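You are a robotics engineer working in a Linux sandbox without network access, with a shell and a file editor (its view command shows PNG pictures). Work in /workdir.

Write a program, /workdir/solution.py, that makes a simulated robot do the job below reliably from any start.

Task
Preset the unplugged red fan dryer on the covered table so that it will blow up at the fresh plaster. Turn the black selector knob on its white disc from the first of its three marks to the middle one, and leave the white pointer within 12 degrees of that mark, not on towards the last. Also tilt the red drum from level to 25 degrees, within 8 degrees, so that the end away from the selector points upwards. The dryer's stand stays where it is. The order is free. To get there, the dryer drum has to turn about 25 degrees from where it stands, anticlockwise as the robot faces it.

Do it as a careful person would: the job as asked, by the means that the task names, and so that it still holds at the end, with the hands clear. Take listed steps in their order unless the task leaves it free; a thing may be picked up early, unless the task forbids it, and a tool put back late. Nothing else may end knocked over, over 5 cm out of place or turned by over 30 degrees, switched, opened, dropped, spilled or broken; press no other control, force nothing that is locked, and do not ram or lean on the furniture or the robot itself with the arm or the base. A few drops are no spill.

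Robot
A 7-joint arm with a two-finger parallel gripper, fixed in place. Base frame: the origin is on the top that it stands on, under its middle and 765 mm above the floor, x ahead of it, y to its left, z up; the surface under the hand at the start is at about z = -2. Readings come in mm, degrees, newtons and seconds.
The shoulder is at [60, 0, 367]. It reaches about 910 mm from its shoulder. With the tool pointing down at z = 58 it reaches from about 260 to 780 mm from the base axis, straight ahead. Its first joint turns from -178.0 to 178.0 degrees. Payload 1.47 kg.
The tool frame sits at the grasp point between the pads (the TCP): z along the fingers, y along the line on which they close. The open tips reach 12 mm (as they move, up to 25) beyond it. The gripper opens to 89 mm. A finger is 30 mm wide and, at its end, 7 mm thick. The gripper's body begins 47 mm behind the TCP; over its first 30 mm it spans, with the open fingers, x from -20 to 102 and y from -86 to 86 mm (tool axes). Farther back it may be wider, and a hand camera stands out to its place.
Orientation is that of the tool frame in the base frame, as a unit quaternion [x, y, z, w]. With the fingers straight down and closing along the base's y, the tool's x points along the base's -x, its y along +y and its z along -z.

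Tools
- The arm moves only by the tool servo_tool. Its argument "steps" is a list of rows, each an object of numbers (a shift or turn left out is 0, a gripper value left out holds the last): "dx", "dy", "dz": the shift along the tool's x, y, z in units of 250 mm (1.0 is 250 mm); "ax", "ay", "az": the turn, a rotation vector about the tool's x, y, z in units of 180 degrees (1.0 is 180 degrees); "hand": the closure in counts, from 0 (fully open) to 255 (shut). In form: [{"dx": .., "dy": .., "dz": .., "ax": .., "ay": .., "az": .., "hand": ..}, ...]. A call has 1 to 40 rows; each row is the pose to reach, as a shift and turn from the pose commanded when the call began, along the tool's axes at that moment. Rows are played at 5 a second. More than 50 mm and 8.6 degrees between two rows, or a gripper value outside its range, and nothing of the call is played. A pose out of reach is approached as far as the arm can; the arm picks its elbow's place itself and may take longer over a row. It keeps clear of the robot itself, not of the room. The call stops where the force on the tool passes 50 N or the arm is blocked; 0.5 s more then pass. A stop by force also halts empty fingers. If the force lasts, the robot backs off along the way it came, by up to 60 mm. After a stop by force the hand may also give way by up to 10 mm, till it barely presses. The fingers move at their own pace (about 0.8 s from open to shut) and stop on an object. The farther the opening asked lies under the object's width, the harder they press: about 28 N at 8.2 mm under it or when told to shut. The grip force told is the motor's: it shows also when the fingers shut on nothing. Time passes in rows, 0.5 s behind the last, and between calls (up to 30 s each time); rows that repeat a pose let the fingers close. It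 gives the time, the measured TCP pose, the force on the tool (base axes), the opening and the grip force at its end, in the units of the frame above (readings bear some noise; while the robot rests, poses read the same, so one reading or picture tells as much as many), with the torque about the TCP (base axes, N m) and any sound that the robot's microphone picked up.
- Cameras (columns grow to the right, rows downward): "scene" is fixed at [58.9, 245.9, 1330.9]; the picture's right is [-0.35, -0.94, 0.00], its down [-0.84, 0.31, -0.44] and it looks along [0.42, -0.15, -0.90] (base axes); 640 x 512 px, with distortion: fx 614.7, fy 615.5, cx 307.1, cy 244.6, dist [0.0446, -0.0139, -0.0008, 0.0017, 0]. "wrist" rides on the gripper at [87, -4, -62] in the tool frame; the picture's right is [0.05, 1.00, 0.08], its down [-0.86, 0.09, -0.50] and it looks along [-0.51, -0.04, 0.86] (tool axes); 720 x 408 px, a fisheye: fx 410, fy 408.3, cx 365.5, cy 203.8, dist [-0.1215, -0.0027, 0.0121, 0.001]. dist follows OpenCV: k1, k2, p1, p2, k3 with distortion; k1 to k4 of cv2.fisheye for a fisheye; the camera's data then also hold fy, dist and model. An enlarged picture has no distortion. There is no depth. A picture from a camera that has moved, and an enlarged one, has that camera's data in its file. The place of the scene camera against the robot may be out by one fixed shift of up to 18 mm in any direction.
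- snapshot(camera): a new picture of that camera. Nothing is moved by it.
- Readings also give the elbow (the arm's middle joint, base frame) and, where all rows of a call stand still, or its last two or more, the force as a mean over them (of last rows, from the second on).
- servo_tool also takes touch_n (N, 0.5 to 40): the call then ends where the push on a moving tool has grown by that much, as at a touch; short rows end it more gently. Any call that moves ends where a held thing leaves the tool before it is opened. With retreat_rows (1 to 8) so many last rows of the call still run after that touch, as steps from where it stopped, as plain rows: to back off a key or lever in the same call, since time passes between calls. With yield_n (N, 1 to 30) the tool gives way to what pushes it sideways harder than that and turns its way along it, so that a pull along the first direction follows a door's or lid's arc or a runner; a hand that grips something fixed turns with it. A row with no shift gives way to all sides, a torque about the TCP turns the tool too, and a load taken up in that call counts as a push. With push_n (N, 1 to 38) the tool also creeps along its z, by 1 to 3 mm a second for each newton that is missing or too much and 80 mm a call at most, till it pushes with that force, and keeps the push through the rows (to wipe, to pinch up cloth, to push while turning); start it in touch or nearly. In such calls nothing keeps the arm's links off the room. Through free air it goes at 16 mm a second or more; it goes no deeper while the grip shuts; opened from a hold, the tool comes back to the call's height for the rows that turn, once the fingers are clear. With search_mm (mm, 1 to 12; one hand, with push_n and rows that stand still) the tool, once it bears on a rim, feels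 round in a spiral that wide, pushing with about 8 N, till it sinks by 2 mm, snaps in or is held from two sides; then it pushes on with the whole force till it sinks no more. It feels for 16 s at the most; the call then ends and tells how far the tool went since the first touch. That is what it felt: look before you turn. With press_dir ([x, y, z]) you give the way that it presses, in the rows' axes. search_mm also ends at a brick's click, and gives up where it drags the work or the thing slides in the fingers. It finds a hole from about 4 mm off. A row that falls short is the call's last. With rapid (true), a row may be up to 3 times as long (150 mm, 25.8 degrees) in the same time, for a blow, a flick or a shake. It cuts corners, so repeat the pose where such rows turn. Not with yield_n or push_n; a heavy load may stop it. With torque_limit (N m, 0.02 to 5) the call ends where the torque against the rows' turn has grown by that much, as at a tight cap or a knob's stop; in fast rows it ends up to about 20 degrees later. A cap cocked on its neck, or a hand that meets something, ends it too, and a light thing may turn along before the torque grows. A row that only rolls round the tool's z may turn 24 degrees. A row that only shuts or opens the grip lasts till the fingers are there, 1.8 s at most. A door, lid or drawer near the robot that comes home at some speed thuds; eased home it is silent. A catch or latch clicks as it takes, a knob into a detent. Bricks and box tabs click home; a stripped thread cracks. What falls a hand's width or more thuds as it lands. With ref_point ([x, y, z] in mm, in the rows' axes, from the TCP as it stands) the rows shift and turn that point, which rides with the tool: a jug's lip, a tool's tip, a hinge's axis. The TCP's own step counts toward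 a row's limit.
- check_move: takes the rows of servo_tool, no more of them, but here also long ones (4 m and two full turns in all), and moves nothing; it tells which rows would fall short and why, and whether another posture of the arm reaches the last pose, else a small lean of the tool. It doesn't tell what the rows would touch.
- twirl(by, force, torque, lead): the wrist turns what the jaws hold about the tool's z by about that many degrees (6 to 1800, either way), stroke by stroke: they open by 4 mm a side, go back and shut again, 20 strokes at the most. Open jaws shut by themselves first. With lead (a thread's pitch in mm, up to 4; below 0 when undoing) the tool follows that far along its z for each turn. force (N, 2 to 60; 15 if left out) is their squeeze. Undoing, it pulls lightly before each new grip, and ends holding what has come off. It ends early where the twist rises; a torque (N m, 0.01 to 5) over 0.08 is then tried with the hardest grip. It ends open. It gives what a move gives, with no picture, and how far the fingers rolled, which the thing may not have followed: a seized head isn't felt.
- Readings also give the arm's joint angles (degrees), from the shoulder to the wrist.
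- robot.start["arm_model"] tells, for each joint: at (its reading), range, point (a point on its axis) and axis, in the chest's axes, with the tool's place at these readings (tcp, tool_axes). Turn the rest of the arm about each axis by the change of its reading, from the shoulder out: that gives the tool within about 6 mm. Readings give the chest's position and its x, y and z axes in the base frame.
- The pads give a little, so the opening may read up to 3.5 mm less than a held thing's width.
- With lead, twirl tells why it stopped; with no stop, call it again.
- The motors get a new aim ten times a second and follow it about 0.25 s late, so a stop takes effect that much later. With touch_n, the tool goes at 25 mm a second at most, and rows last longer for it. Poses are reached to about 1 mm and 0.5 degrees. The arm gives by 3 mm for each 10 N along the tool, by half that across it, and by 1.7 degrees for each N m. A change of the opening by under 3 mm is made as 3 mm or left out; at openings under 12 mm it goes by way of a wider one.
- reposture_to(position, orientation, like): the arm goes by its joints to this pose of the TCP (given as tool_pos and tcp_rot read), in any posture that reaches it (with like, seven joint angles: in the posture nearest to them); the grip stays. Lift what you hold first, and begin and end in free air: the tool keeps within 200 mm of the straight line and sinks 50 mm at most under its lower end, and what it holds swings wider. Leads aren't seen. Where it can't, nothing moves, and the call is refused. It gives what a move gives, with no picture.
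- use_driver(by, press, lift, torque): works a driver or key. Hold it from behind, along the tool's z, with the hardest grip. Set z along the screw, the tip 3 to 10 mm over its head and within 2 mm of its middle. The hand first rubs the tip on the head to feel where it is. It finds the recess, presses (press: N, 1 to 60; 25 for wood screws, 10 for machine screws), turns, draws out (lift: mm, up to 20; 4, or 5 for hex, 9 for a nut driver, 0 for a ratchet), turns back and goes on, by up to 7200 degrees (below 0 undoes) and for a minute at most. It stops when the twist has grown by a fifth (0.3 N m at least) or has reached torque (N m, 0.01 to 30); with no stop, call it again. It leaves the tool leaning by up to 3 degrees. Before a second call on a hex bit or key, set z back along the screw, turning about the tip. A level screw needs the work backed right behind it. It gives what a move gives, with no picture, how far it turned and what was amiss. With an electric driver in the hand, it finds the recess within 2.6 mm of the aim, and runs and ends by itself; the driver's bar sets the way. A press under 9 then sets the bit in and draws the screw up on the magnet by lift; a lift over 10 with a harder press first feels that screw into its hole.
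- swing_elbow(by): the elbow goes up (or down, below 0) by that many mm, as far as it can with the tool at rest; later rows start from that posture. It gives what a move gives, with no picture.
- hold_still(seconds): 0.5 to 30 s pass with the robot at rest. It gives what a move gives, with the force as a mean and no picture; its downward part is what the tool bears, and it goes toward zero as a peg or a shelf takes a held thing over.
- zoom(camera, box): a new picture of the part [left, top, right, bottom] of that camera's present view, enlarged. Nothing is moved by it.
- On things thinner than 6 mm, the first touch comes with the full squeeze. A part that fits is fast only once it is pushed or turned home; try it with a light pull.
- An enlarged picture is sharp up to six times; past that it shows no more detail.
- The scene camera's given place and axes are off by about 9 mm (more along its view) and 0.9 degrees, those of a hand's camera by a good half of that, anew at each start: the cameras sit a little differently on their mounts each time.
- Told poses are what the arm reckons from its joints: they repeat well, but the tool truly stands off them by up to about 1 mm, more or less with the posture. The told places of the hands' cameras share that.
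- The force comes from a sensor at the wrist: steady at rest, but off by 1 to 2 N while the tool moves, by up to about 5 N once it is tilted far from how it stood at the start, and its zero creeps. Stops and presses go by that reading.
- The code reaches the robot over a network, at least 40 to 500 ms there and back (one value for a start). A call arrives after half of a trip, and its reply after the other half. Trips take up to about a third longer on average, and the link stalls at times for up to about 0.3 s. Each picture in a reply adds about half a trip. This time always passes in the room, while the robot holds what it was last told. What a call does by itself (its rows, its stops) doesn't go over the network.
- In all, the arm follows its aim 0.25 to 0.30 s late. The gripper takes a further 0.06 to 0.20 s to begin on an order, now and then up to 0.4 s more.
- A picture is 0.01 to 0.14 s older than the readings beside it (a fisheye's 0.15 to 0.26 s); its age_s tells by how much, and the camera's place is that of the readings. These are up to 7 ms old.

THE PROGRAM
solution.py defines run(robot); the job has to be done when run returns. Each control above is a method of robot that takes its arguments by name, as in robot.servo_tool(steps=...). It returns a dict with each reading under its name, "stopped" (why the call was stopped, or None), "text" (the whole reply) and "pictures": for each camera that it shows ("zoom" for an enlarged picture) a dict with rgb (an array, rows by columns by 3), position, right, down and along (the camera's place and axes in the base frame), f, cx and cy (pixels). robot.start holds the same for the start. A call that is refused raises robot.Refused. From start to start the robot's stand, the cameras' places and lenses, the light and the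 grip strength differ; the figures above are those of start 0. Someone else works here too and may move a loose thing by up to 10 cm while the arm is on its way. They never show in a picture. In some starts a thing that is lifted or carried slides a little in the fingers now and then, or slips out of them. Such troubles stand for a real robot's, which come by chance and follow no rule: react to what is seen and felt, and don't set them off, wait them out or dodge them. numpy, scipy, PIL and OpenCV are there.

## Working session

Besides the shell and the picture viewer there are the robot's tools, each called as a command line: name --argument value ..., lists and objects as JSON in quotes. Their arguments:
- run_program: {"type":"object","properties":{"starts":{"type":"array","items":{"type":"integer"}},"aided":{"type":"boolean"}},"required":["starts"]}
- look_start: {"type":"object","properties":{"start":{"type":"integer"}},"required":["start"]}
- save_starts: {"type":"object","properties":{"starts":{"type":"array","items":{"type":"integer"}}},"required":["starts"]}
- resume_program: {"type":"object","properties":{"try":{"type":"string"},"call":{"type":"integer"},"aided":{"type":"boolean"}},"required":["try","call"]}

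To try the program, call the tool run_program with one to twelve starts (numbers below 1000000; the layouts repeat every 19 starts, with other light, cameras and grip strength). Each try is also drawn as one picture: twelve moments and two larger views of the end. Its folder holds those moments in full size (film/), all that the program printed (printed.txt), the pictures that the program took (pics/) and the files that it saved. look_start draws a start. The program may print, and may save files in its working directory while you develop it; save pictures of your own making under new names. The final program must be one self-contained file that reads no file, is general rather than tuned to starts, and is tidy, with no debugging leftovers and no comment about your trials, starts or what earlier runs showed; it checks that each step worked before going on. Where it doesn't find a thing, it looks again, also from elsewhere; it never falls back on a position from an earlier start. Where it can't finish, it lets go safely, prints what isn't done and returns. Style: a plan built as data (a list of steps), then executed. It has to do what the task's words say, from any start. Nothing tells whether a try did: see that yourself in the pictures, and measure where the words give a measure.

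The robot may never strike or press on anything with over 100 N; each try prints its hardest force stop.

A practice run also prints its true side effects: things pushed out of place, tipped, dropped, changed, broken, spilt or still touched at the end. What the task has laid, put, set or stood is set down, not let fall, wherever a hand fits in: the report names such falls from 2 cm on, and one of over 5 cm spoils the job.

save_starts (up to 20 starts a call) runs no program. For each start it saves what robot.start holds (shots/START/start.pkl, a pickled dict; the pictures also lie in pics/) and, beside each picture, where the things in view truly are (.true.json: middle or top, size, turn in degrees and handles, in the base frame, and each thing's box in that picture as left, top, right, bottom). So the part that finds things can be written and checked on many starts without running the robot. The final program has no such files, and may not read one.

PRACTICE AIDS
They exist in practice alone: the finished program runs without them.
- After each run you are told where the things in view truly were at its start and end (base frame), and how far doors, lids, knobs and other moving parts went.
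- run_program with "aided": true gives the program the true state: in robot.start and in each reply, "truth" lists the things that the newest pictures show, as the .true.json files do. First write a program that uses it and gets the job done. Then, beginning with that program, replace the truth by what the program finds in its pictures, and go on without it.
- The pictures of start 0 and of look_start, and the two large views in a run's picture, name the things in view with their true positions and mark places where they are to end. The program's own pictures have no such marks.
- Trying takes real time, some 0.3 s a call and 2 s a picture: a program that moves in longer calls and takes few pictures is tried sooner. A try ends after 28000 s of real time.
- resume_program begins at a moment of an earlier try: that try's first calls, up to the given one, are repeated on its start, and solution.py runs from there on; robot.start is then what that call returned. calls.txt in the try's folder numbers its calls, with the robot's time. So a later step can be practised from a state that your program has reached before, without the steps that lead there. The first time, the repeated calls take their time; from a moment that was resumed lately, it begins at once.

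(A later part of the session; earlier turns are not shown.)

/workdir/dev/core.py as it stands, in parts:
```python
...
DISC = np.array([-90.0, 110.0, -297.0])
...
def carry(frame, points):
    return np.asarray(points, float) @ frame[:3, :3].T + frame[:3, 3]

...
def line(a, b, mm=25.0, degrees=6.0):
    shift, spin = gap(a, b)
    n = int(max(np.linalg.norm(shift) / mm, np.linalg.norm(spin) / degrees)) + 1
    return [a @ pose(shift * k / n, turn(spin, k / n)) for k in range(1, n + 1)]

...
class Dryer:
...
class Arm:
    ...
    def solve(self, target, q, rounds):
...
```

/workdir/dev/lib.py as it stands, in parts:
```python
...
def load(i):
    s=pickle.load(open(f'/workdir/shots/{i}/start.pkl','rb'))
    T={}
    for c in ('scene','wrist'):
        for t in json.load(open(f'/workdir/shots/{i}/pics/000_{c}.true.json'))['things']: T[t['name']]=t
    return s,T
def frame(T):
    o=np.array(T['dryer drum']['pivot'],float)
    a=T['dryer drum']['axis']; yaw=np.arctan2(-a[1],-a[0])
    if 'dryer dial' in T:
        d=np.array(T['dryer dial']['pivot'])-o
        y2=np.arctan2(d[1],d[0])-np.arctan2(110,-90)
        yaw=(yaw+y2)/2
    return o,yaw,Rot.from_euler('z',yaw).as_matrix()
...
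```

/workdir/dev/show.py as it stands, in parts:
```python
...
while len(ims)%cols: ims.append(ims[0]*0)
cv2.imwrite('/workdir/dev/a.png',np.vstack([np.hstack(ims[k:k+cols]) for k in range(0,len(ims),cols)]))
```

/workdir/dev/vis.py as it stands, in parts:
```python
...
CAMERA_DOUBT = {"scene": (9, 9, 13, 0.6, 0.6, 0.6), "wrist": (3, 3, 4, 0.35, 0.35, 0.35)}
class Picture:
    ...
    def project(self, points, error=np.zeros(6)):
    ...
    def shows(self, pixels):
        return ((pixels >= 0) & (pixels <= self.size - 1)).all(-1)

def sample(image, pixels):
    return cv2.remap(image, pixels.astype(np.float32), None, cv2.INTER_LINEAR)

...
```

run_program --starts '[19,22,34,42,43,51,54,58,64,70,68,74]' --aided true

```text
start 19: the program ran to its end; ended at 91 s after 56 calls; force stops 0; side effects: none; picture: runs/018_start19/film.png
truly, at the start (base frame, mm): dryer dial middle [376.0, 264.0, 133.0], turned to 0.0 degrees (shut 0.0, open 140.0); dryer drum middle [467.0, 155.0, 419.0], turned to 0.0 degrees (shut 0.0, open 40.0)
truly, at the end (base frame, mm): dryer dial middle [376.0, 264.0, 133.0], turned to 69.3 degrees (shut 0.0, open 140.0); dryer drum middle [467.0, 155.0, 419.0], turned to 23.7 degrees (shut 0.0, open 40.0)
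truly, parts that move: dryer dial turns from 0 (shut) to 140 (open) degrees: 0 at the start, 0 to 69.3 on the way, 69.3 at the end; dryer drum turns from 0 (shut) to 40 (open) degrees: 0 at the start, 0 to 23.7 on the way, 23.7 at the end; dryer fan turns from 0 (shut) to 360 (open) degrees: -0 at the start, -0 to -0 on the way, 0 at the end
shut 26.3 None q [ 83  10 -21 146 -75  48 -34] room [29. 72. 66. 12.] F [ 1.1  1.8 -0.1] T [-0.04, -0.05, 0.0] w 9.2 27.6 [0.2, 0.0] 
turn 32.1 None q [ 72  38 -19 100 -17  85 -31] room [ 34.  39. 175.  22.] F [3.9 2.2 2.2] T [-0.09, -0.02, 0.07] w 8.9 28.2 [69.3, 0.0] 
shut 54.8 None q [  82  -35  -31  105  -44   82 -131] room [ 79.  82. 110. -25.] F [0.1 0.5 0.2] T [0.07, 0.02, -0.07] w 15.7 27.7 [69.3, 0.0] 
last 59.5 None q [  83  -10  -28   92  -47   92 -137] room [112.  84.  95.  -6.] F [-0.1 -4.4  3.3] T [-0.06, 0.0, -0.12] w 15.7 28.0 [69.3, 23.7]

start 22: the program ran to its end; ended at 122 s after 64 calls; force stops 0; side effects: none; picture: runs/018_start22/film.png
truly, at the start (base frame, mm): dryer dial middle [407.0, 359.0, 127.0], turned to 0.0 degrees (shut 0.0, open 140.0); dryer drum middle [499.0, 251.0, 412.0], turned to 0.0 degrees (shut 0.0, open 40.0)
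truly, at the end (base frame, mm): dryer dial middle [407.0, 359.0, 127.0], turned to 69.8 degrees (shut 0.0, open 140.0); dryer drum middle [499.0, 251.0, 412.0], turned to 23.8 degrees (shut 0.0, open 40.0); dryer fan middle [499.0, 260.0, 407.0], turned to 0.0 degrees (shut 0.0, open 360.0)
truly, parts that move: dryer dial turns from 0 (shut) to 140 (open) degrees: 0 at the start, 0 to 69.9 on the way, 69.8 at the end; dryer drum turns from 0 (shut) to 40 (open) degrees: 0 at the start, 0 to 23.8 on the way, 23.8 at the end; dryer fan turns from 0 (shut) to 360 (open) degrees: -0 at the start, -0 to -0 on the way, 0 at the end
shut 42.3 None q [-70 -32 131 128 -50  35 -51] room [ 38.  42. 109.  13.] F [-0.4 -0.3  0.3] T [0.05, 0.03, 0.0] w 8.7 27.7 [-0.0, 0.0] 
turn 48.4 None q [-100  -62  143   66    2   98  -43] room [35. 98. 80. 22.] F [ 0.5 -0.   0.7] T [0.06, -0.05, -0.01] w 8.7 27.9 [69.9, 0.0] 
  hop 63.1 None 16.4 [168.  64. 101.  95.]
shut 73.6 None q [ -83   19  136   94  -40   78 -129] room [ 78. 144.  98. -26.] F [-0.1  2.6  0.1] T [-0.02, 0.04, 0.04] w 15.6 28.0 [69.8, 0.0] 
last 78.7 None q [ -86  -15  130   72  -29   88 -144] room [111.  83.  76.  -7.] F [-7.9 -5.2  0.6] T [0.0, 0.18, 0.03] w 15.6 28.1 [69.8, 23.8]

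start 34: the program ran to its end; ended at 135 s after 65 calls; force stops 0; side effects: none; picture: runs/018_start34/film.png
truly, at the start (base frame, mm): dryer dial middle [338.0, 340.0, 128.0], turned to 0.0 degrees (shut 0.0, open 140.0); dryer drum middle [439.0, 240.0, 414.0], turned to 0.0 degrees (shut 0.0, open 40.0); dryer fan middle [438.0, 250.0, 413.0], turned to -0.0 degrees (shut 0.0, open 360.0)
truly, at the end (base frame, mm): dryer dial middle [338.0, 340.0, 128.0], turned to 69.5 degrees (shut 0.0, open 140.0); dryer drum middle [439.0, 241.0, 414.0], turned to 23.9 degrees (shut 0.0, open 40.0)
truly, parts that move: dryer dial turns from 0 (shut) to 140 (open) degrees: 0 at the start, 0 to 69.5 on the way, 69.5 at the end; dryer drum turns from 0 (shut) to 40 (open) degrees: 0 at the start, 0 to 23.9 on the way, 23.9 at the end; dryer fan turns from 0 (shut) to 360 (open) degrees: -0 at the start, -0 to -0 on the way, -0 at the end
shut 52.2 None q [-66 -20 136 139 -61  42 -40] room [29. 53. 84. 12.] F [ 0.5 -0.7  0.4] T [-0.14, -0.08, -0.14] w 8.8 27.9 [0.2, 0.0] 
turn 58.3 None q [-88 -49 145  90  -3  89 -38] room [39. 67. 76. 21.] F [-0.  -3.2 -0.6] T [-0.31, 0.17, -0.03] w 8.8 27.4 [69.5, 0.0] 
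shut 86.7 None q [ -53   45  139  100  -65  101 -116] room [ 79. 144.  91. -25.] F [-0.2  3.1  0.2] T [-0.02, -0.02, -0.05] w 15.6 28.0 [69.5, 0.0] 
last 91.8 None q [ -29   14  104   84  -56  102 -129] room [112. 134. 114.  -6.] F [-1.6 -4.   4. ] T [-0.21, 0.05, 0.05] w 15.6 27.3 [69.5, 23.9]

start 42: the program ran to its end; ended at 134 s after 69 calls; force stops 0; side effects: none; picture: runs/018_start42/film.png
truly, at the start (base frame, mm): dryer dial middle [383.0, 412.0, 132.0], turned to 0.0 degrees (shut 0.0, open 140.0); dryer drum middle [485.0, 314.0, 417.0], turned to 0.0 degrees (shut 0.0, open 40.0)
truly, at the end (base frame, mm): dryer dial middle [383.0, 412.0, 132.0], turned to 69.4 degrees (shut 0.0, open 140.0); dryer drum middle [485.0, 314.0, 417.0], turned to 24.3 degrees (shut 0.0, open 40.0); dryer fan middle [484.0, 323.0, 413.0], turned to -0.0 degrees (shut 0.0, open 360.0)
truly, parts that move: dryer dial turns from 0 (shut) to 140 (open) degrees: 0 at the start, 0 to 69.4 on the way, 69.4 at the end; dryer drum turns from 0 (shut) to 40 (open) degrees: 0 at the start, 0 to 24.3 on the way, 24.3 at the end; dryer fan turns from 0 (shut) to 360 (open) degrees: -0 at the start, -0 to -0 on the way, -0 at the end
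  hop 25.6 None 10.9 [110.  70. 105.  73.]
shut 46.8 None q [-71 -33 137 124 -50  38 -52] room [40. 42. 95. 14.] F [-2.  -2.4  0.7] T [-0.04, 0.01, -0.08] w 8.8 28.3 [0.8, 0.0] 
turn 52.9 None q [-99 -68 146  53   0 105 -43] room [28. 97. 72. 22.] F [-2.2  0.3  0.1] T [-0.16, 0.16, -0.01] w 8.8 27.7 [69.4, 0.0] 
shut 81.7 None q [ -86   10  138   88  -31   75 -134] room [ 79. 128.  93. -25.] F [-2.1 -1.   0. ] T [0.02, -0.08, 0.04] w 15.6 28.0 [69.4, 0.1] 
last 86.7 None q [ -91  -21  139   62  -27   90 -147] room [111.  87.  71.  -6.] F [-5.1 -6.1  0.1] T [-0.18, 0.26, 0.05] w 15.6 28.2 [69.4, 24.3]

start 43: the program ran to its end; ended at 105 s after 64 calls; force stops 0; side effects: none; picture: runs/018_start43/film.png
truly, at the start (base frame, mm): dryer dial middle [396.0, 267.0, 126.0], turned to 0.0 degrees (shut 0.0, open 140.0); dryer drum middle [482.0, 154.0, 411.0], turned to 0.0 degrees (shut 0.0, open 40.0)
truly, at the end (base frame, mm): dryer dial middle [396.0, 267.0, 126.0], turned to 69.4 degrees (shut 0.0, open 140.0); dryer drum middle [482.0, 154.0, 411.0], turned to 24.5 degrees (shut 0.0, open 40.0)
truly, parts that move: dryer dial turns from 0 (shut) to 140 (open) degrees: 0 at the start, 0 to 69.4 on the way, 69.4 at the end; dryer drum turns from 0 (shut) to 40 (open) degrees: 0 at the start, 0 to 24.5 on the way, 24.5 at the end; dryer fan turns from 0 (shut) to 360 (open) degrees: -0 at the start, -0 to -0 on the way, 0 at the end
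shut 40.4 None q [ 72  13 -13 142 -75  49 -34] room [30. 59. 76. 13.] F [ 0.4 -1.6  0.4] T [-0.06, -0.05, -0.06] w 8.8 27.2 [0.1, 0.0] 
turn 46.2 None q [ 64  41 -13  94 -19  88 -29] room [ 25.  46. 168.  22.] F [ 3.3 -2.6  1.1] T [-0.02, 0.05, 0.0] w 8.8 28.1 [69.4, 0.0] 
shut 69.0 None q [  79  -31  -32  104  -43   80 -131] room [ 79.  78. 110. -26.] F [-1.2 -0.9 -1.1] T [-0.03, -0.17, 0.0] w 15.6 27.8 [69.4, 0.0] 
last 73.7 None q [  80   -6  -28   90  -45   90 -136] room [111.  80.  97.  -7.] F [-3.3 -4.6  2.5] T [-0.05, -0.03, 0.09] w 15.6 27.9 [69.4, 24.5]

start 51: the program ran to its end; ended at 142 s after 68 calls; force stops 0; side effects: none; picture: runs/018_start51/film.png
truly, at the start (base frame, mm): dryer dial middle [338.0, -325.0, 125.0], turned to 0.0 degrees (shut 0.0, open 140.0); dryer drum middle [236.0, -424.0, 411.0], turned to 0.0 degrees (shut 0.0, open 40.0)
truly, at the end (base frame, mm): dryer dial middle [338.0, -325.0, 125.0], turned to 69.6 degrees (shut 0.0, open 140.0); dryer drum middle [236.0, -424.0, 411.0], turned to 24.2 degrees (shut 0.0, open 40.0)
truly, parts that move: dryer dial turns from 0 (shut) to 140 (open) degrees: 0 at the start, 0 to 69.6 on the way, 69.6 at the end; dryer drum turns from 0 (shut) to 40 (open) degrees: 0 at the start, 0 to 24.2 on the way, 24.2 at the end; dryer fan turns from 0 (shut) to 360 (open) degrees: -0 at the start, -0 to -0 on the way, 0 at the end
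shut 47.5 None q [-119  -81  109  146   67   28 -136] room [ 64. 133.  66.  13.] F [ 1.2 -1.6  2.1] T [0.32, -0.27, 0.04] w 9.2 27.7 [-0.0, 0.0] 
turn 53.7 None q [-157  -89   96   96   41   95  -77] room [ 61. 144.  45.  22.] F [ 3.5 -2.   0.3] T [-0.06, -0.1, 0.14] w 8.8 27.7 [69.6, 0.0] 
shut 86.7 None q [-144   55  140  101  -73  106 -120] room [ 79. 144.  79. -26.] F [1.7 1.5 1.5] T [0.28, -0.1, 0.11] w 15.6 28.5 [69.6, 0.0] 
last 91.8 None q [-124   31  117   89  -72  111 -128] room [104. 144. 110.  -7.] F [-2.8 -6.3  3.8] T [0.4, -0.08, 0.19] w 15.6 27.6 [69.6, 24.2] 
  hop 115.6 None 27.7 [ 69.  66.  89. 284.]

start 54: the program ran to its end; ended at 117 s after 72 calls; force stops 0; side effects: none; picture: runs/018_start54/film.png
truly, at the start (base frame, mm): dryer dial middle [417.0, 268.0, 128.0], turned to 0.0 degrees (shut 0.0, open 140.0); dryer drum middle [498.0, 151.0, 413.0], turned to 0.0 degrees (shut 0.0, open 40.0)
truly, at the end (base frame, mm): dryer dial middle [417.0, 268.0, 128.0], turned to 69.5 degrees (shut 0.0, open 140.0); dryer drum middle [498.0, 152.0, 413.0], turned to 24.5 degrees (shut 0.0, open 40.0)
truly, parts that move: dryer dial turns from 0 (shut) to 140 (open) degrees: 0 at the start, 0 to 69.5 on the way, 69.5 at the end; dryer drum turns from 0 (shut) to 40 (open) degrees: 0 at the start, 0 to 24.5 on the way, 24.5 at the end; dryer fan turns from 0 (shut) to 360 (open) degrees: -0 at the start, -0 to -0 on the way, 0 at the end
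shut 47.8 None q [-65 -28 120 140 -56  32 -45] room [33. 45. 80. 13.] F [ 0.5  1.6 -0.7] T [-0.05, -0.15, -0.08] w 8.8 27.5 [0.0, 0.0] 
turn 53.6 None q [-96 -54 137  89   2  88 -44] room [49. 90. 95. 22.] F [3.6 4.5 0.1] T [0.16, 0.04, 0.0] w 8.8 28.3 [69.4, 0.0] 
  hop 65.5 None 11.2 [149.  63. 116. 104.]
shut 76.4 None q [ -68   43  136   99  -64   97 -119] room [ 78. 144.  97. -26.] F [-0.8 -2.2 -1.2] T [-0.06, -0.06, -0.08] w 15.6 28.2 [69.5, 0.0] 
last 81.2 None q [ -43   12  102   84  -55   98 -132] room [111. 144. 108.  -7.] F [-1.6 -5.4 -0.1] T [0.0, 0.03, -0.11] w 15.6 27.9 [69.5, 24.4]

start 58: the program ran to its end; ended at 118 s after 66 calls; force stops 0; side effects: none; picture: runs/018_start58/film.png
truly, at the start (base frame, mm): dryer dial middle [462.0, -98.0, 132.0], turned to 0.0 degrees (shut 0.0, open 140.0); dryer drum middle [437.0, -237.0, 417.0], turned to 0.0 degrees (shut 0.0, open 40.0)
truly, at the end (base frame, mm): dryer dial middle [462.0, -98.0, 132.0], turned to 69.6 degrees (shut 0.0, open 140.0); dryer drum middle [437.0, -237.0, 417.0], turned to 23.9 degrees (shut 0.0, open 40.0)
truly, parts that move: dryer dial turns from 0 (shut) to 140 (open) degrees: 0 at the start, 0 to 69.7 on the way, 69.6 at the end; dryer drum turns from 0 (shut) to 40 (open) degrees: 0 at the start, 0 to 23.9 on the way, 23.9 at the end; dryer fan turns from 0 (shut) to 360 (open) degrees: -0 at the start, -0 to -0 on the way, 0 at the end
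shut 40.3 None q [-94 -37 101 151 -48  19 -52] room [39. 85. 53. 12.] F [-0.4  1.7  1.1] T [-0.02, 0.0, -0.03] w 8.8 27.7 [0.0, 0.0] 
turn 46.3 None q [-134  -50  128  103    3   80  -49] room [ 58. 144. 102.  22.] F [0.9 0.4 0.1] T [-0.07, 0.04, 0.05] w 8.8 27.2 [69.7, 0.0] 
shut 70.6 None q [-125   46  141  102  -60   94 -125] room [ 79. 144.  85. -25.] F [-0.6  2.6  0.7] T [-0.04, 0.03, 0.01] w 15.6 28.4 [69.6, 0.0] 
last 75.5 None q [-113   18  126   92  -57   99 -134] room [112. 144. 103.  -6.] F [-5.7 -4.8  4.6] T [-0.02, 0.19, 0.03] w 15.6 28.2 [69.6, 23.9] 
  hop 87.8 None 11.5 [174. 115.  76. 151.]

start 64: the program ran to its end; ended at 143 s after 69 calls; force stops 0; side effects: none; picture: runs/018_start64/film.png
truly, at the start (base frame, mm): dryer dial middle [548.0, -18.0, 132.0], turned to 0.0 degrees (shut 0.0, open 140.0); dryer drum middle [525.0, -158.0, 417.0], turned to 0.0 degrees (shut 0.0, open 40.0); dryer fan middle [533.0, -151.0, 417.0], turned to -0.0 degrees (shut 0.0, open 360.0)
truly, at the end (base frame, mm): dryer dial middle [548.0, -18.0, 132.0], turned to 70.1 degrees (shut 0.0, open 140.0); dryer drum middle [526.0, -158.0, 417.0], turned to 23.7 degrees (shut 0.0, open 40.0)
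truly, parts that move: dryer dial turns from 0 (shut) to 140 (open) degrees: 0 at the start, 0 to 70.1 on the way, 70.1 at the end; dryer drum turns from 0 (shut) to 40 (open) degrees: 0 at the start, 0 to 23.7 on the way, 23.7 at the end; dryer fan turns from 0 (shut) to 360 (open) degrees: -0 at the start, -0 to -0 on the way, 0 at the end
shut 60.4 None q [-98 -49 113 133 -14  26 -75] room [60. 94. 91. 13.] F [-1.9 -2.   0.4] T [-0.05, -0.01, 0.04] w 9.2 28.1 [0.1, 0.0] 
turn 66.6 None q [-138  -68  125   70   16  100  -51] room [ 44. 144.  93.  22.] F [-0.7 -3.   0.2] T [-0.01, 0.38, -0.26] w 8.8 28.4 [70.0, 0.0] 
  hop 86.2 None 12.6 [163. 141. 128.  80.]
shut 98.7 None q [-106   34  129   93  -60   93 -118] room [ 78. 144. 114. -25.] F [-2.1  1.5  0.2] T [-0.1, 0.02, 0.14] w 15.6 27.5 [70.1, -0.0] 
last 103.8 None q [ -44   20   71   69  -63  108 -130] room [113. 144. 113.  -5.] F [-8.7 -6.2  2.7] T [0.1, 0.44, 0.15] w 15.6 28.2 [70.1, 23.7]

start 70: the program ran to its end; ended at 121 s after 68 calls; force stops 0; side effects: none; picture: runs/018_start70/film.png
truly, at the start (base frame, mm): dryer dial middle [338.0, -325.0, 125.0], turned to 0.0 degrees (shut 0.0, open 140.0); dryer drum middle [236.0, -424.0, 411.0], turned to 0.0 degrees (shut 0.0, open 40.0)
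truly, at the end (base frame, mm): dryer dial middle [338.0, -325.0, 125.0], turned to 69.7 degrees (shut 0.0, open 140.0); dryer drum middle [236.0, -424.0, 411.0], turned to 24.0 degrees (shut 0.0, open 40.0)
truly, parts that move: dryer dial turns from 0 (shut) to 140 (open) degrees: 0 at the start, 0 to 69.7 on the way, 69.7 at the end; dryer drum turns from 0 (shut) to 40 (open) degrees: 0 at the start, 0 to 24 on the way, 24 at the end; dryer fan turns from 0 (shut) to 360 (open) degrees: -0 at the start, -0 to -0 on the way, -0 at the end
shut 37.1 None q [-118  -82  109  146   67   29 -135] room [ 65. 133.  66.  13.] F [ 1.3  2.  -0.1] T [-0.08, 0.05, 0.02] w 8.8 27.3 [-0.0, 0.0] 
turn 43.0 None q [-157  -88   97   96   40   95  -77] room [ 61. 144.  46.  22.] F [2.7 2.9 0. ] T [-0.02, 0.07, 0.13] w 8.8 28.0 [69.6, 0.0] 
shut 71.1 None q [-144   55  139  100  -73  106 -120] room [ 79. 144.  78. -26.] F [ 0.1  2.7 -0.2] T [-0.06, 0.09, 0.0] w 15.6 27.9 [69.7, 0.0] 
last 75.9 None q [-125   31  117   89  -72  111 -128] room [106. 144. 110.  -6.] F [-1.5 -4.   5.5] T [0.17, 0.16, 0.11] w 15.6 28.0 [69.7, 24.0] 
  hop 96.2 None 27.4 [ 69.  67.  89. 285.]

start 68: the program ran to its end; ended at 118 s after 69 calls; force stops 0; side effects: none; picture: runs/018_start68/film.png
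truly, at the start (base frame, mm): dryer dial middle [525.0, 28.0, 129.0], turned to 0.0 degrees (shut 0.0, open 140.0); dryer drum middle [512.0, -114.0, 414.0], turned to 0.0 degrees (shut 0.0, open 40.0)
truly, at the end (base frame, mm): dryer dial middle [525.0, 28.0, 129.0], turned to 69.9 degrees (shut 0.0, open 140.0); dryer drum middle [512.0, -114.0, 414.0], turned to 23.8 degrees (shut 0.0, open 40.0)
truly, parts that move: dryer dial turns from 0 (shut) to 140 (open) degrees: 0 at the start, 0 to 69.9 on the way, 69.9 at the end; dryer drum turns from 0 (shut) to 40 (open) degrees: 0 at the start, 0 to 23.8 on the way, 23.8 at the end; dryer fan turns from 0 (shut) to 360 (open) degrees: -0 at the start, -0 to -0 on the way, 0 at the end
shut 45.1 None q [-91 -44 114 136 -21  28 -68] room [52. 77. 91. 13.] F [-1.2  0.1 -0.1] T [-0.04, -0.03, -0.03] w 9.2 27.8 [0.0, 0.0] 
turn 51.0 None q [-130  -64  127   77   14   97  -48] room [ 44. 144. 112.  22.] F [-1.8  2.3 -0.2] T [0.22, 0.0, 0.04] w 8.7 27.7 [69.9, 0.0] 
  hop 62.8 None 11.7 [132. 144. 114. 100.]
shut 73.7 None q [-112   33  137   98  -56   91 -118] room [ 79. 144.  96. -25.] F [1.4 1.6 1.5] T [-0.1, -0.01, -0.03] w 15.7 27.9 [69.9, 0.0] 
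last 78.5 None q [-107  -10  112   79  -32   90 -140] room [113. 129.  87.  -5.] F [-1.7 -3.9  5.2] T [0.05, 0.17, 0.19] w 15.7 27.5 [69.9, 23.8]

start 74: the program ran to its end; ended at 125 s after 76 calls; force stops 0; side effects: none; picture: runs/018_start74/film.png
truly, at the start (base frame, mm): dryer dial middle [452.0, 338.0, 127.0], turned to 0.0 degrees (shut 0.0, open 140.0); dryer drum middle [534.0, 221.0, 412.0], turned to 0.0 degrees (shut 0.0, open 40.0)
truly, at the end (base frame, mm): dryer dial middle [452.0, 338.0, 127.0], turned to 69.6 degrees (shut 0.0, open 140.0); dryer drum middle [534.0, 222.0, 412.0], turned to 23.6 degrees (shut 0.0, open 40.0)
truly, parts that move: dryer dial turns from 0 (shut) to 140 (open) degrees: 0 at the start, 0 to 69.6 on the way, 69.6 at the end; dryer drum turns from 0 (shut) to 40 (open) degrees: 0 at the start, 0 to 23.6 on the way, 23.6 at the end; dryer fan turns from 0 (shut) to 360 (open) degrees: -0 at the start, -0 to -0 on the way, -0 at the end
  hop 30.8 None 11.4 [111.  70. 101.  74.]
shut 50.0 None q [-77 -35 132 125 -46  35 -55] room [ 39.  52. 107.  13.] F [-0.3 -0.4  0.5] T [-0.04, 0.09, -0.05] w 8.8 28.1 [0.0, 0.0] 
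turn 55.9 None q [-107  -67  142   58    3  102  -44] room [ 32. 114.  83.  22.] F [ 0.4 -0.2 -0.5] T [-0.16, 0.02, -0.05] w 8.8 27.8 [69.6, 0.0] 
shut 77.9 None q [ -96   13  138   91  -34   74 -132] room [ 79. 144.  91. -26.] F [-1.6 -0.2  0.5] T [-0.06, 0.03, -0.07] w 15.6 28.0 [69.6, 0.0] 
last 82.7 None q [ -98  -20  134   65  -26   89 -147] room [112. 107.  71.  -6.] F [-5.  -7.4  0.1] T [0.08, 0.4, 0.1] w 15.6 27.5 [69.6, 23.6]
```

```bash
cd /workdir; cat > dev/show2.py <<'E'
import sys,pickle,cv2,numpy as np,glob
cols=int(sys.argv[1]); W=int(sys.argv[2]); ims=[]
for f in sorted(glob.glob('/workdir/runs/018_*/data.pkl')):
  D=pickle.load(open(f,'rb')); col=[]
  for a in sys.argv[3:]:
    t,c=a.split('.'); i=D[t][c]['rgb'][...,::-1]; i=cv2.resize(i,(W,round(i.shape[0]*W/i.shape[1])),interpolation=cv2.INTER_AREA); col.append(i)
  i=np.vstack(col); cv2.putText(i,f.split('/')[3][4:],(4,14),0,.5,(0,255,255),1); ims.append(i)
H=max(i.shape[0] for i in ims); ims=[np.vstack([i,np.zeros((H-i.shape[0],W,3),np.uint8)]) for i in ims]
while len(ims)%cols: ims.append(ims[0]*0)
cv2.imwrite('/workdir/dev/a.png',np.vstack([np.hstack(ims[k:k+cols]) for k in range(0,len(ims),cols)]))
E
python dev/show2.py 6 280 B.zoom drum1.wrist
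```

```text
(no output)
```

View /workdir/dev/a.png

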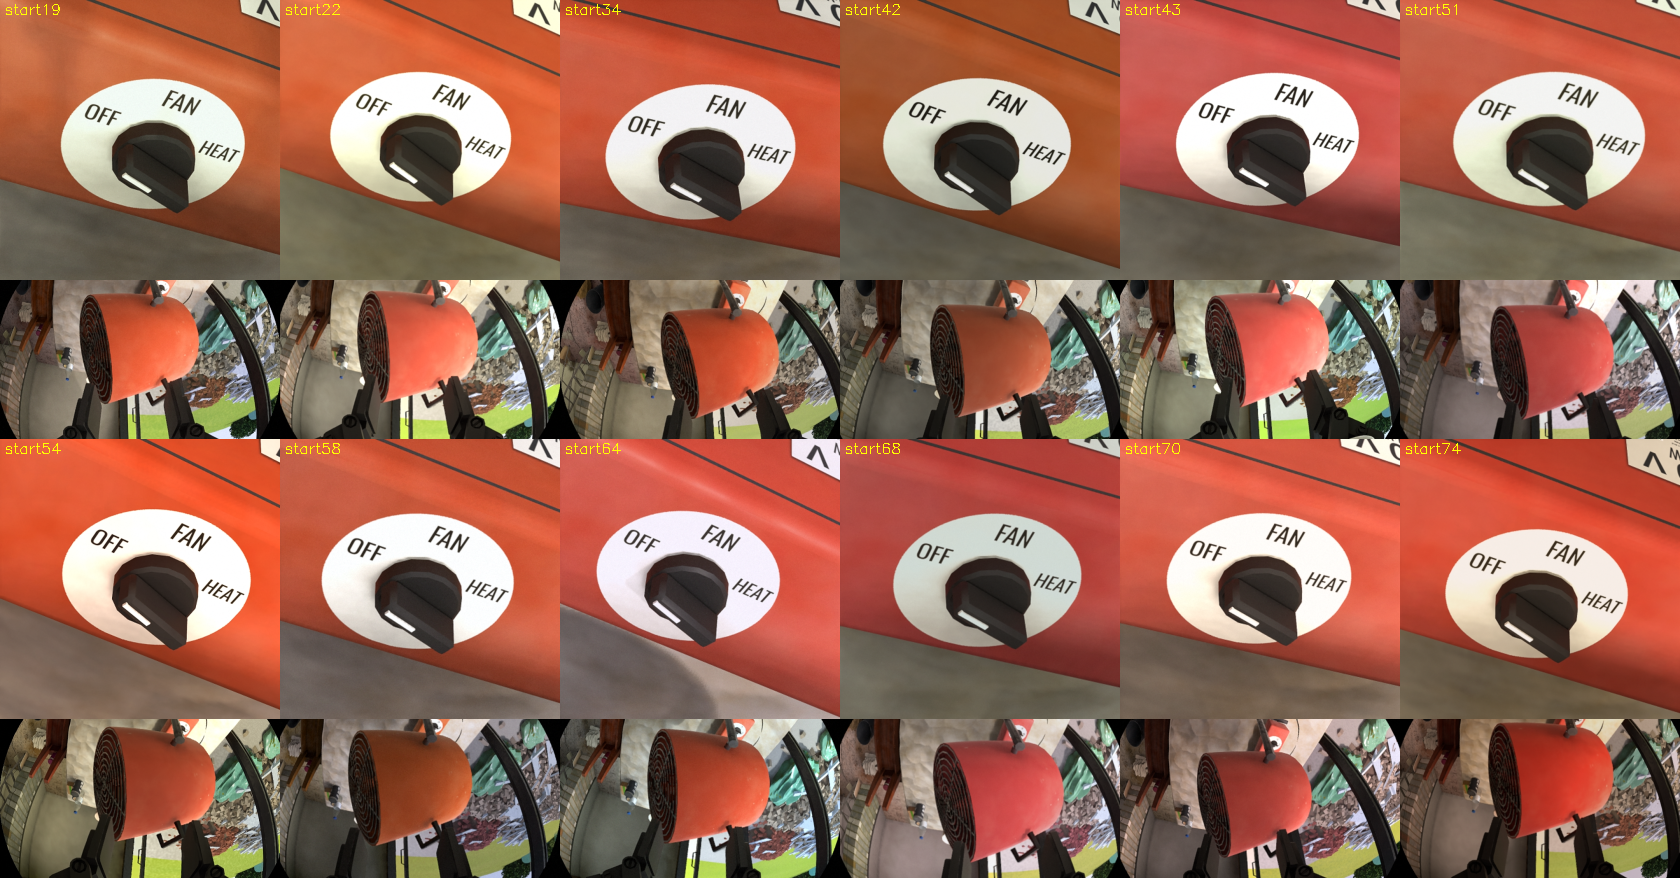

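```bash
cd /workdir/dev; cat > fit.py <<'E'
from vis import *
import vis
from scipy.linalg import block_diag
R_, L_, DR = 156.0, 140.0, 40.0
POSE_DOUBT = (0.6, 0.6, 0.6, 0.06, 0.06, 0.06)
SLOT = {"scene": slice(5, 11), "wrist": slice(11, 17)}

def drum_outline(dryer, eye):
    x, _, z = carry(np.linalg.inv(dryer.drum), eye)
    side = np.linspace(-1, 1, 40, endpoint=False)
    ones = np.ones(40)
    angle = np.arctan2(z, x) + np.arccos(min(1, R_ / np.hypot(x, z))) * np.r_[side, ones, -side, -ones]
    return "drum", np.c_[R_ * np.cos(angle), L_ * np.r_[-ones, side, ones, -side], R_ * np.sin(angle)]

def disc_outline(dryer, eye):
    angle = np.radians(np.arange(0, 360, 4))
    return "stand", DISC + DR * np.c_[np.cos(angle), np.sin(angle), 0 * angle]

def edges(picture, pixels, normals, reach):
    steps = np.arange(-int(reach.max()) - 5, int(reach.max()) + 5.1, 0.5)
    probes = pixels[:, None] + steps[:, None] * normals[:, None]
    chroma, redness = sample(picture.chroma, probes), sample(picture.redness, probes)
    fall = -ndimage.gaussian_filter1d(chroma, 2, order=1)[:, 8:-8]
    fits = (redness[:, :-16] > 0.22) & (redness[:, 16:] < redness[:, :-16] - 0.12) & (abs(steps[8:-8]) <= reach[:, None])
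    shown = picture.shows(probes)
    fall = np.where(fits & shown[:, :-16] & shown[:, 16:] & (fall == ndimage.maximum_filter1d(fall, 9)), fall, 0)
    return steps[8:-8][fall.argmax(1)], fall.max(1) > 1

class Belief:
    def __init__(self):
        self.mean = np.zeros(17)
        self.cov = np.diag(np.r_[np.ones(5), CAMERA_DOUBT["scene"], CAMERA_DOUBT["wrist"]] ** 2)
    @property
    def dryer(self): return Dryer(self.mean[:3], *self.mean[3:5])
    def assume(self, index, values, doubts):
        self.mean[index] = values
        self.cov[index, :] = self.cov[:, index] = 0
        self.cov[index, index] = np.square(doubts)
    def match(self, picture, outline):
        root = block_diag(np.linalg.cholesky(self.cov), np.diag(POSE_DOUBT))
        state = np.r_[self.mean, np.zeros(6)]
        pull = np.zeros(len(state))
        def draw(x, part, points):
            return picture.project(carry(getattr(Dryer(x[:3], *x[3:5]), part), points), x[SLOT[picture.camera]] + x[17:])
        for width in (3, 2, 1, 0.3, 0, 0):
            x = state + root @ pull
            shape = outline(Dryer(x[:3], *x[3:5]), picture.position)
            pixels = draw(x, *shape)
            normals = (np.roll(pixels, -1, 0) - np.roll(pixels, 1, 0))[:, ::-1] * (1, -1)
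            normals /= np.linalg.norm(normals, axis=1, keepdims=True) + 1e-9
            slope = np.array([((draw(x + 0.01 * way, *shape) - pixels) * normals).sum(1) * 100 for way in root.T]).T
            reach = np.minimum(width * np.linalg.norm(slope, axis=1), 150) + 4
            offset, found = edges(picture, pixels, normals, reach)
            step = np.zeros(len(state))
            for scale in np.geomspace(reach / 2, 0.5 + reach / 8, 10):
                weight = found / (1 + ((offset - slope @ step) / scale) ** 2) ** 2 / (2 * scale) ** 2
                knowledge = np.eye(len(state)) + slope.T * weight @ slope
                step = np.linalg.solve(knowledge, slope.T @ (weight * offset) - pull)
            pull += step
        agree = found & (abs(offset) < 2)
        self.last = dict(pixels=pixels, normals=normals, offset=offset, found=found, agree=agree)
        share = agree.sum() / max(1, picture.shows(pixels).sum())
        self.mean = (state + root @ pull)[:17]
        self.cov = (root @ np.linalg.inv(knowledge) @ root.T)[:17, :17]
        return share, agree.sum(), pull @ pull

def overlay(p, L):
    im = p.rgb[..., ::-1].astype(np.uint8).copy()
    for u, n, o, f, a in zip(L['pixels'], L['normals'], L['offset'], L['found'], L['agree']):
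        if abs(u).max() < 3000:
            cv2.circle(im, tuple(np.round(u).astype(int)), 1, (0, 255, 0) if a else (255, 0, 0), -1)
            if f: cv2.line(im, tuple(np.round(u).astype(int)), tuple(np.round(u + 8 * o * n).astype(int)), (0, 255, 255))
    return im
def mont(ims, cols, W):
    ims=[cv2.resize(i,(W,round(i.shape[0]*W/i.shape[1])),interpolation=cv2.INTER_AREA) for i in ims]
    H=max(i.shape[0] for i in ims); ims=[np.vstack([i,np.zeros((H-i.shape[0],W,3),np.uint8)]) for i in ims]
    while len(ims)%cols: ims.append(ims[0]*0)
    cv2.imwrite('/workdir/dev/a.png',np.vstack([np.hstack(ims[k:k+cols]) for k in range(0,len(ims),cols)]))
E
cat > v2.py <<'E'
from fit import *
from lib import load,frame
import pickle,glob,time
np.set_printoptions(suppress=True,precision=1,linewidth=200)
C=pickle.load(open('coarse.pkl','rb'))
ims=[]
for f in sorted(glob.glob('/workdir/runs/018_*/data.pkl'))[:4]:
    D=pickle.load(open(f,'rb')); k=int(f.split('start')[1].split('/')[0]); s,T=load(k); o,yaw,_=frame(T); yaw=np.degrees(yaw)
    tdisc=np.array(T['dryer dial']['pivot'])-(0,0,2)
    B=Belief(); B.assume(list(range(5)),np.r_[C[k][0][:2],415,C[k][1],0],(20,20,8,5,3))
    seq=[('s.scene',D['start']['pictures']['scene'],'scene',drum_outline),('s.wrist',D['start']['pictures']['wrist'],'wrist',drum_outline),('drum0',D['drum0']['wrist'],'wrist',drum_outline)]+[(t,D[t]['zoom'],'wrist',disc_outline) for t in ('A','B','C','pre160')]
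    print(k,o,tdisc)
    for tag,p,c,ol in seq:
        P=Picture(p,c); t=time.time(); r=B.match(P,ol); d=B.dryer
        print('  ',tag,np.array(r),'o',d.origin-o,'yaw/tilt',np.array([d.yaw-yaw,d.tilt]),'disc',carry(d.stand,DISC)-tdisc,'sd',np.sqrt(np.diag(B.cov))[:5],'cam',B.mean[11:],round(time.time()-t,2))
        if k==42 and tag!='A': ims.append(overlay(P,B.last))
mont(ims,3,600)
E
timeout 300 python v2.py
```

```text
19 [467. 155. 418.] [376. 264. 121.]
   s.scene [  0.8 127.    3. ] o [4.3 3.5 2.8] yaw/tilt [ 0.8 -1.3] disc [2.7 2.3 2.8] sd [11.2 11.5  6.9  0.7  0.7] cam [0. 0. 0. 0. 0. 0.] 0.02
   s.wrist [ 0.7 94.   3.9] o [-5.3  3.5  4.2] yaw/tilt [ 0.4 -0.4] disc [-6.   3.   4.2] sd [3.6 3.6 3.7 0.4 0.4] cam [-0.7  0.5  0.7 -0.   0.2  0.1] 0.02
   drum0 [  0.6 103.    1.1] o [-5.8  2.3  5.3] yaw/tilt [ 0.2 -0.1] disc [-6.3  2.   5.3] sd [2.1 3.2 3.2 0.3 0.3] cam [-0.6 -0.  -0.4 -0.1  0.1  0.1] 0.02
   A [ 1.  86.  14.7] o [-0.9 -4.1  8.1] yaw/tilt [-0.2 -0.1] disc [-0.5 -3.6  8.1] sd [1.2 1.5 2.5 0.2 0.3] cam [-4.3  3.  -1.6 -0.4 -0.4  0.4] 0.02
   B [ 1.  86.   2.8] o [-0.6 -2.7  8.4] yaw/tilt [-0.2 -0.1] disc [-0.2 -2.3  8.4] sd [0.8 0.9 2.4 0.2 0.2] cam [-3.   3.4 -1.9 -0.4 -0.4  0.3] 0.02
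   C [ 0.9 85.   0.4] o [-0.5 -2.5  8.8] yaw/tilt [-0.2 -0.1] disc [-0.3 -2.2  8.8] sd [0.7 0.8 2.1 0.2 0.2] cam [-3.1  3.6 -2.2 -0.4 -0.4  0.3] 0.01
   pre160 [ 0.6 53.   2.5] o [-0.6 -2.7  6.4] yaw/tilt [-0.2 -0.1] disc [-0.2 -2.2  6.4] sd [0.7 0.8 1.3 0.2 0.2] cam [-3.   2.1 -0.8 -0.4 -0.4  0.4] 0.01
22 [499. 251. 412.] [407. 359. 115.]
   s.scene [  0.8 129.    0.6] o [ -9.4 -29.1   2.9] yaw/tilt [-0.8  2.2] disc [ -8.1 -27.6   2.9] sd [11.4 11.4  6.8  0.7  0.8] cam [0. 0. 0. 0. 0. 0.] 0.02
   s.wrist [ 0.7 85.   3.1] o [ -6.4 -11.8  -0.1] yaw/tilt [-0.8  1.9] disc [ -5.1 -10.4  -0.1] sd [3.8 3.9 3.9 0.4 0.5] cam [-1.4  0.1 -1.2 -0.   0.   0. ] 0.02
   drum0 [ 0.5 83.   2.6] o [-7.8 -8.6  1.2] yaw/tilt [-0.7  1.4] disc [-6.6 -7.3  1.2] sd [2.2 3.5 3.3 0.3 0.4] cam [ 0.3  0.4 -4.   0.2  0.1  0.1] 0.02
   A [0.  2.  0.1] o [-7.7 -9.3  1.4] yaw/tilt [-0.8  1.4] disc [-6.4 -7.9  1.4] sd [1.9 1.8 3.  0.2 0.4] cam [-0.1  0.4 -4.3  0.2  0.   0.2] 0.02
   B [0.  2.  0.1] o [-7.3 -8.9  1.5] yaw/tilt [-0.8  1.4] disc [-6.  -7.5  1.5] sd [1.2 1.2 3.  0.2 0.4] cam [ 0.1  0.5 -4.   0.2  0.   0.2] 0.02
   C [0.  3.  0.1] o [-7.3 -8.7  1.8] yaw/tilt [-0.8  1.3] disc [-6.  -7.3  1.8] sd [1.2 1.2 2.6 0.2 0.4] cam [ 0.2  0.4 -4.2  0.1  0.1  0.2] 0.02
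   pre160 [0.1 7.  0. ] o [-7.3 -8.7  1.5] yaw/tilt [-0.8  1.3] disc [-5.9 -7.3  1.5] sd [1.1 1.1 2.  0.2 0.4] cam [ 0.2  0.4 -4.   0.1  0.   0.2] 0.02
34 [439. 240. 413.] [338. 340. 116.]
   s.scene [  0.8 124.    3.1] o [ 7.3 10.1  2.4] yaw/tilt [ 0.6 -0.3] disc [5.9 8.6 2.4] sd [11.1 11.5  6.8  0.7  0.6] cam [0. 0. 0. 0. 0. 0.] 0.02
   s.wrist [ 0.6 32.   1.6] o [4.  3.4 7.7] yaw/tilt [ 0.2 -0.2] disc [3.4 2.7 7.7] sd [5.6 4.3 3.8 0.5 0.5] cam [ 0.4 -0.4  1.8  0.  -0.  -0.1] 0.02
   drum0 [  0.6 102.    2.2] o [-3.  -0.6  9.2] yaw/tilt [ 0.4 -0.1] disc [-4.  -1.7  9.2] sd [2.5 3.1 3.4 0.4 0.3] cam [-0.1 -1.3  2.8  0.  -0.2 -0. ] 0.02
   A [ 0.8 68.   1.9] o [-0.9 -0.7  8.4] yaw/tilt [ 0.4 -0.2] disc [-1.9 -1.7  8.4] sd [1.2 1.7 3.  0.3 0.2] cam [-0.4 -0.4  3.9  0.  -0.3 -0. ] 0.02
   B [ 1.  86.   2.6] o [-0.3 -0.9  7.3] yaw/tilt [ 0.5 -0.1] disc [-1.4 -2.   7.3] sd [0.8 1.  2.8 0.3 0.2] cam [-0.5  0.2  4.3  0.1 -0.3 -0.1] 0.02
   C [ 0.9 83.   1.5] o [ 0.  -0.8  7. ] yaw/tilt [ 0.5 -0. ] disc [-1.1 -2.   7. ] sd [0.8 0.9 2.5 0.3 0.2] cam [-0.5  0.8  4.1  0.2 -0.3 -0.1] 0.01
   pre160 [ 0.8 74.   4.3] o [ 0.2 -1.   3.2] yaw/tilt [0.4 0.1] disc [-0.8 -2.   3.2] sd [0.7 0.9 1.4 0.3 0.2] cam [-0.5 -1.1  6.3  0.3 -0.3 -0.1] 0.02
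42 [485. 314. 417.] [383. 412. 120.]
   s.scene [  0.8 132.    1.2] o [-43.3 -17.9   0.4] yaw/tilt [-0.5  1.9] disc [-43.1 -16.6   0.4] sd [11.4 11.4  6.8  0.7  0.8] cam [0. 0. 0. 0. 0. 0.] 0.03
   s.wrist [0.1 7.  0.6] o [-40.8 -25.   -1.5] yaw/tilt [-0.5  2.1] disc [-40.5 -23.8  -1.5] sd [4.1 4.8 4.2 0.7 0.7] cam [ 0.5  0.  -0.8 -0.   0.   0. ] 0.02
   drum0 [0.1 9.  0.1] o [-41.3 -25.5  -0.7] yaw/tilt [-0.4  2.2] disc [-41.1 -24.4  -0.7] sd [3.2 4.  3.5 0.6 0.5] cam [ 0.5 -0.3 -0.8  0.   0.1  0. ] 0.02
   A [0. 0. 0.] o [-41.3 -25.5  -0.7] yaw/tilt [-0.4  2.2] disc [-41.1 -24.4  -0.7] sd [3.2 4.  3.5 0.6 0.5] cam [ 0.5 -0.3 -0.8  0.   0.1  0. ] 0.02
   B [0.  1.  0.1] o [-40.5 -25.3  -0.9] yaw/tilt [-0.4  2.1] disc [-40.4 -24.2  -0.9] sd [1.5 1.7 3.4 0.5 0.5] cam [ 0.4 -0.  -0.6  0.   0.   0.1] 0.02
   C [0.  1.  0.1] o [-40.5 -25.5  -1.3] yaw/tilt [-0.4  2.2] disc [-40.4 -24.4  -1.3] sd [1.5 1.6 3.  0.5 0.5] cam [ 0.3  0.1 -0.3  0.   0.   0.1] 0.02
   pre160 [0. 0. 0.] o [-40.5 -25.5  -1.3] yaw/tilt [-0.4  2.2] disc [-40.4 -24.4  -1.3] sd [1.5 1.6 3.  0.5 0.5] cam [ 0.3  0.1 -0.3  0.   0.   0.1] 0.02
```

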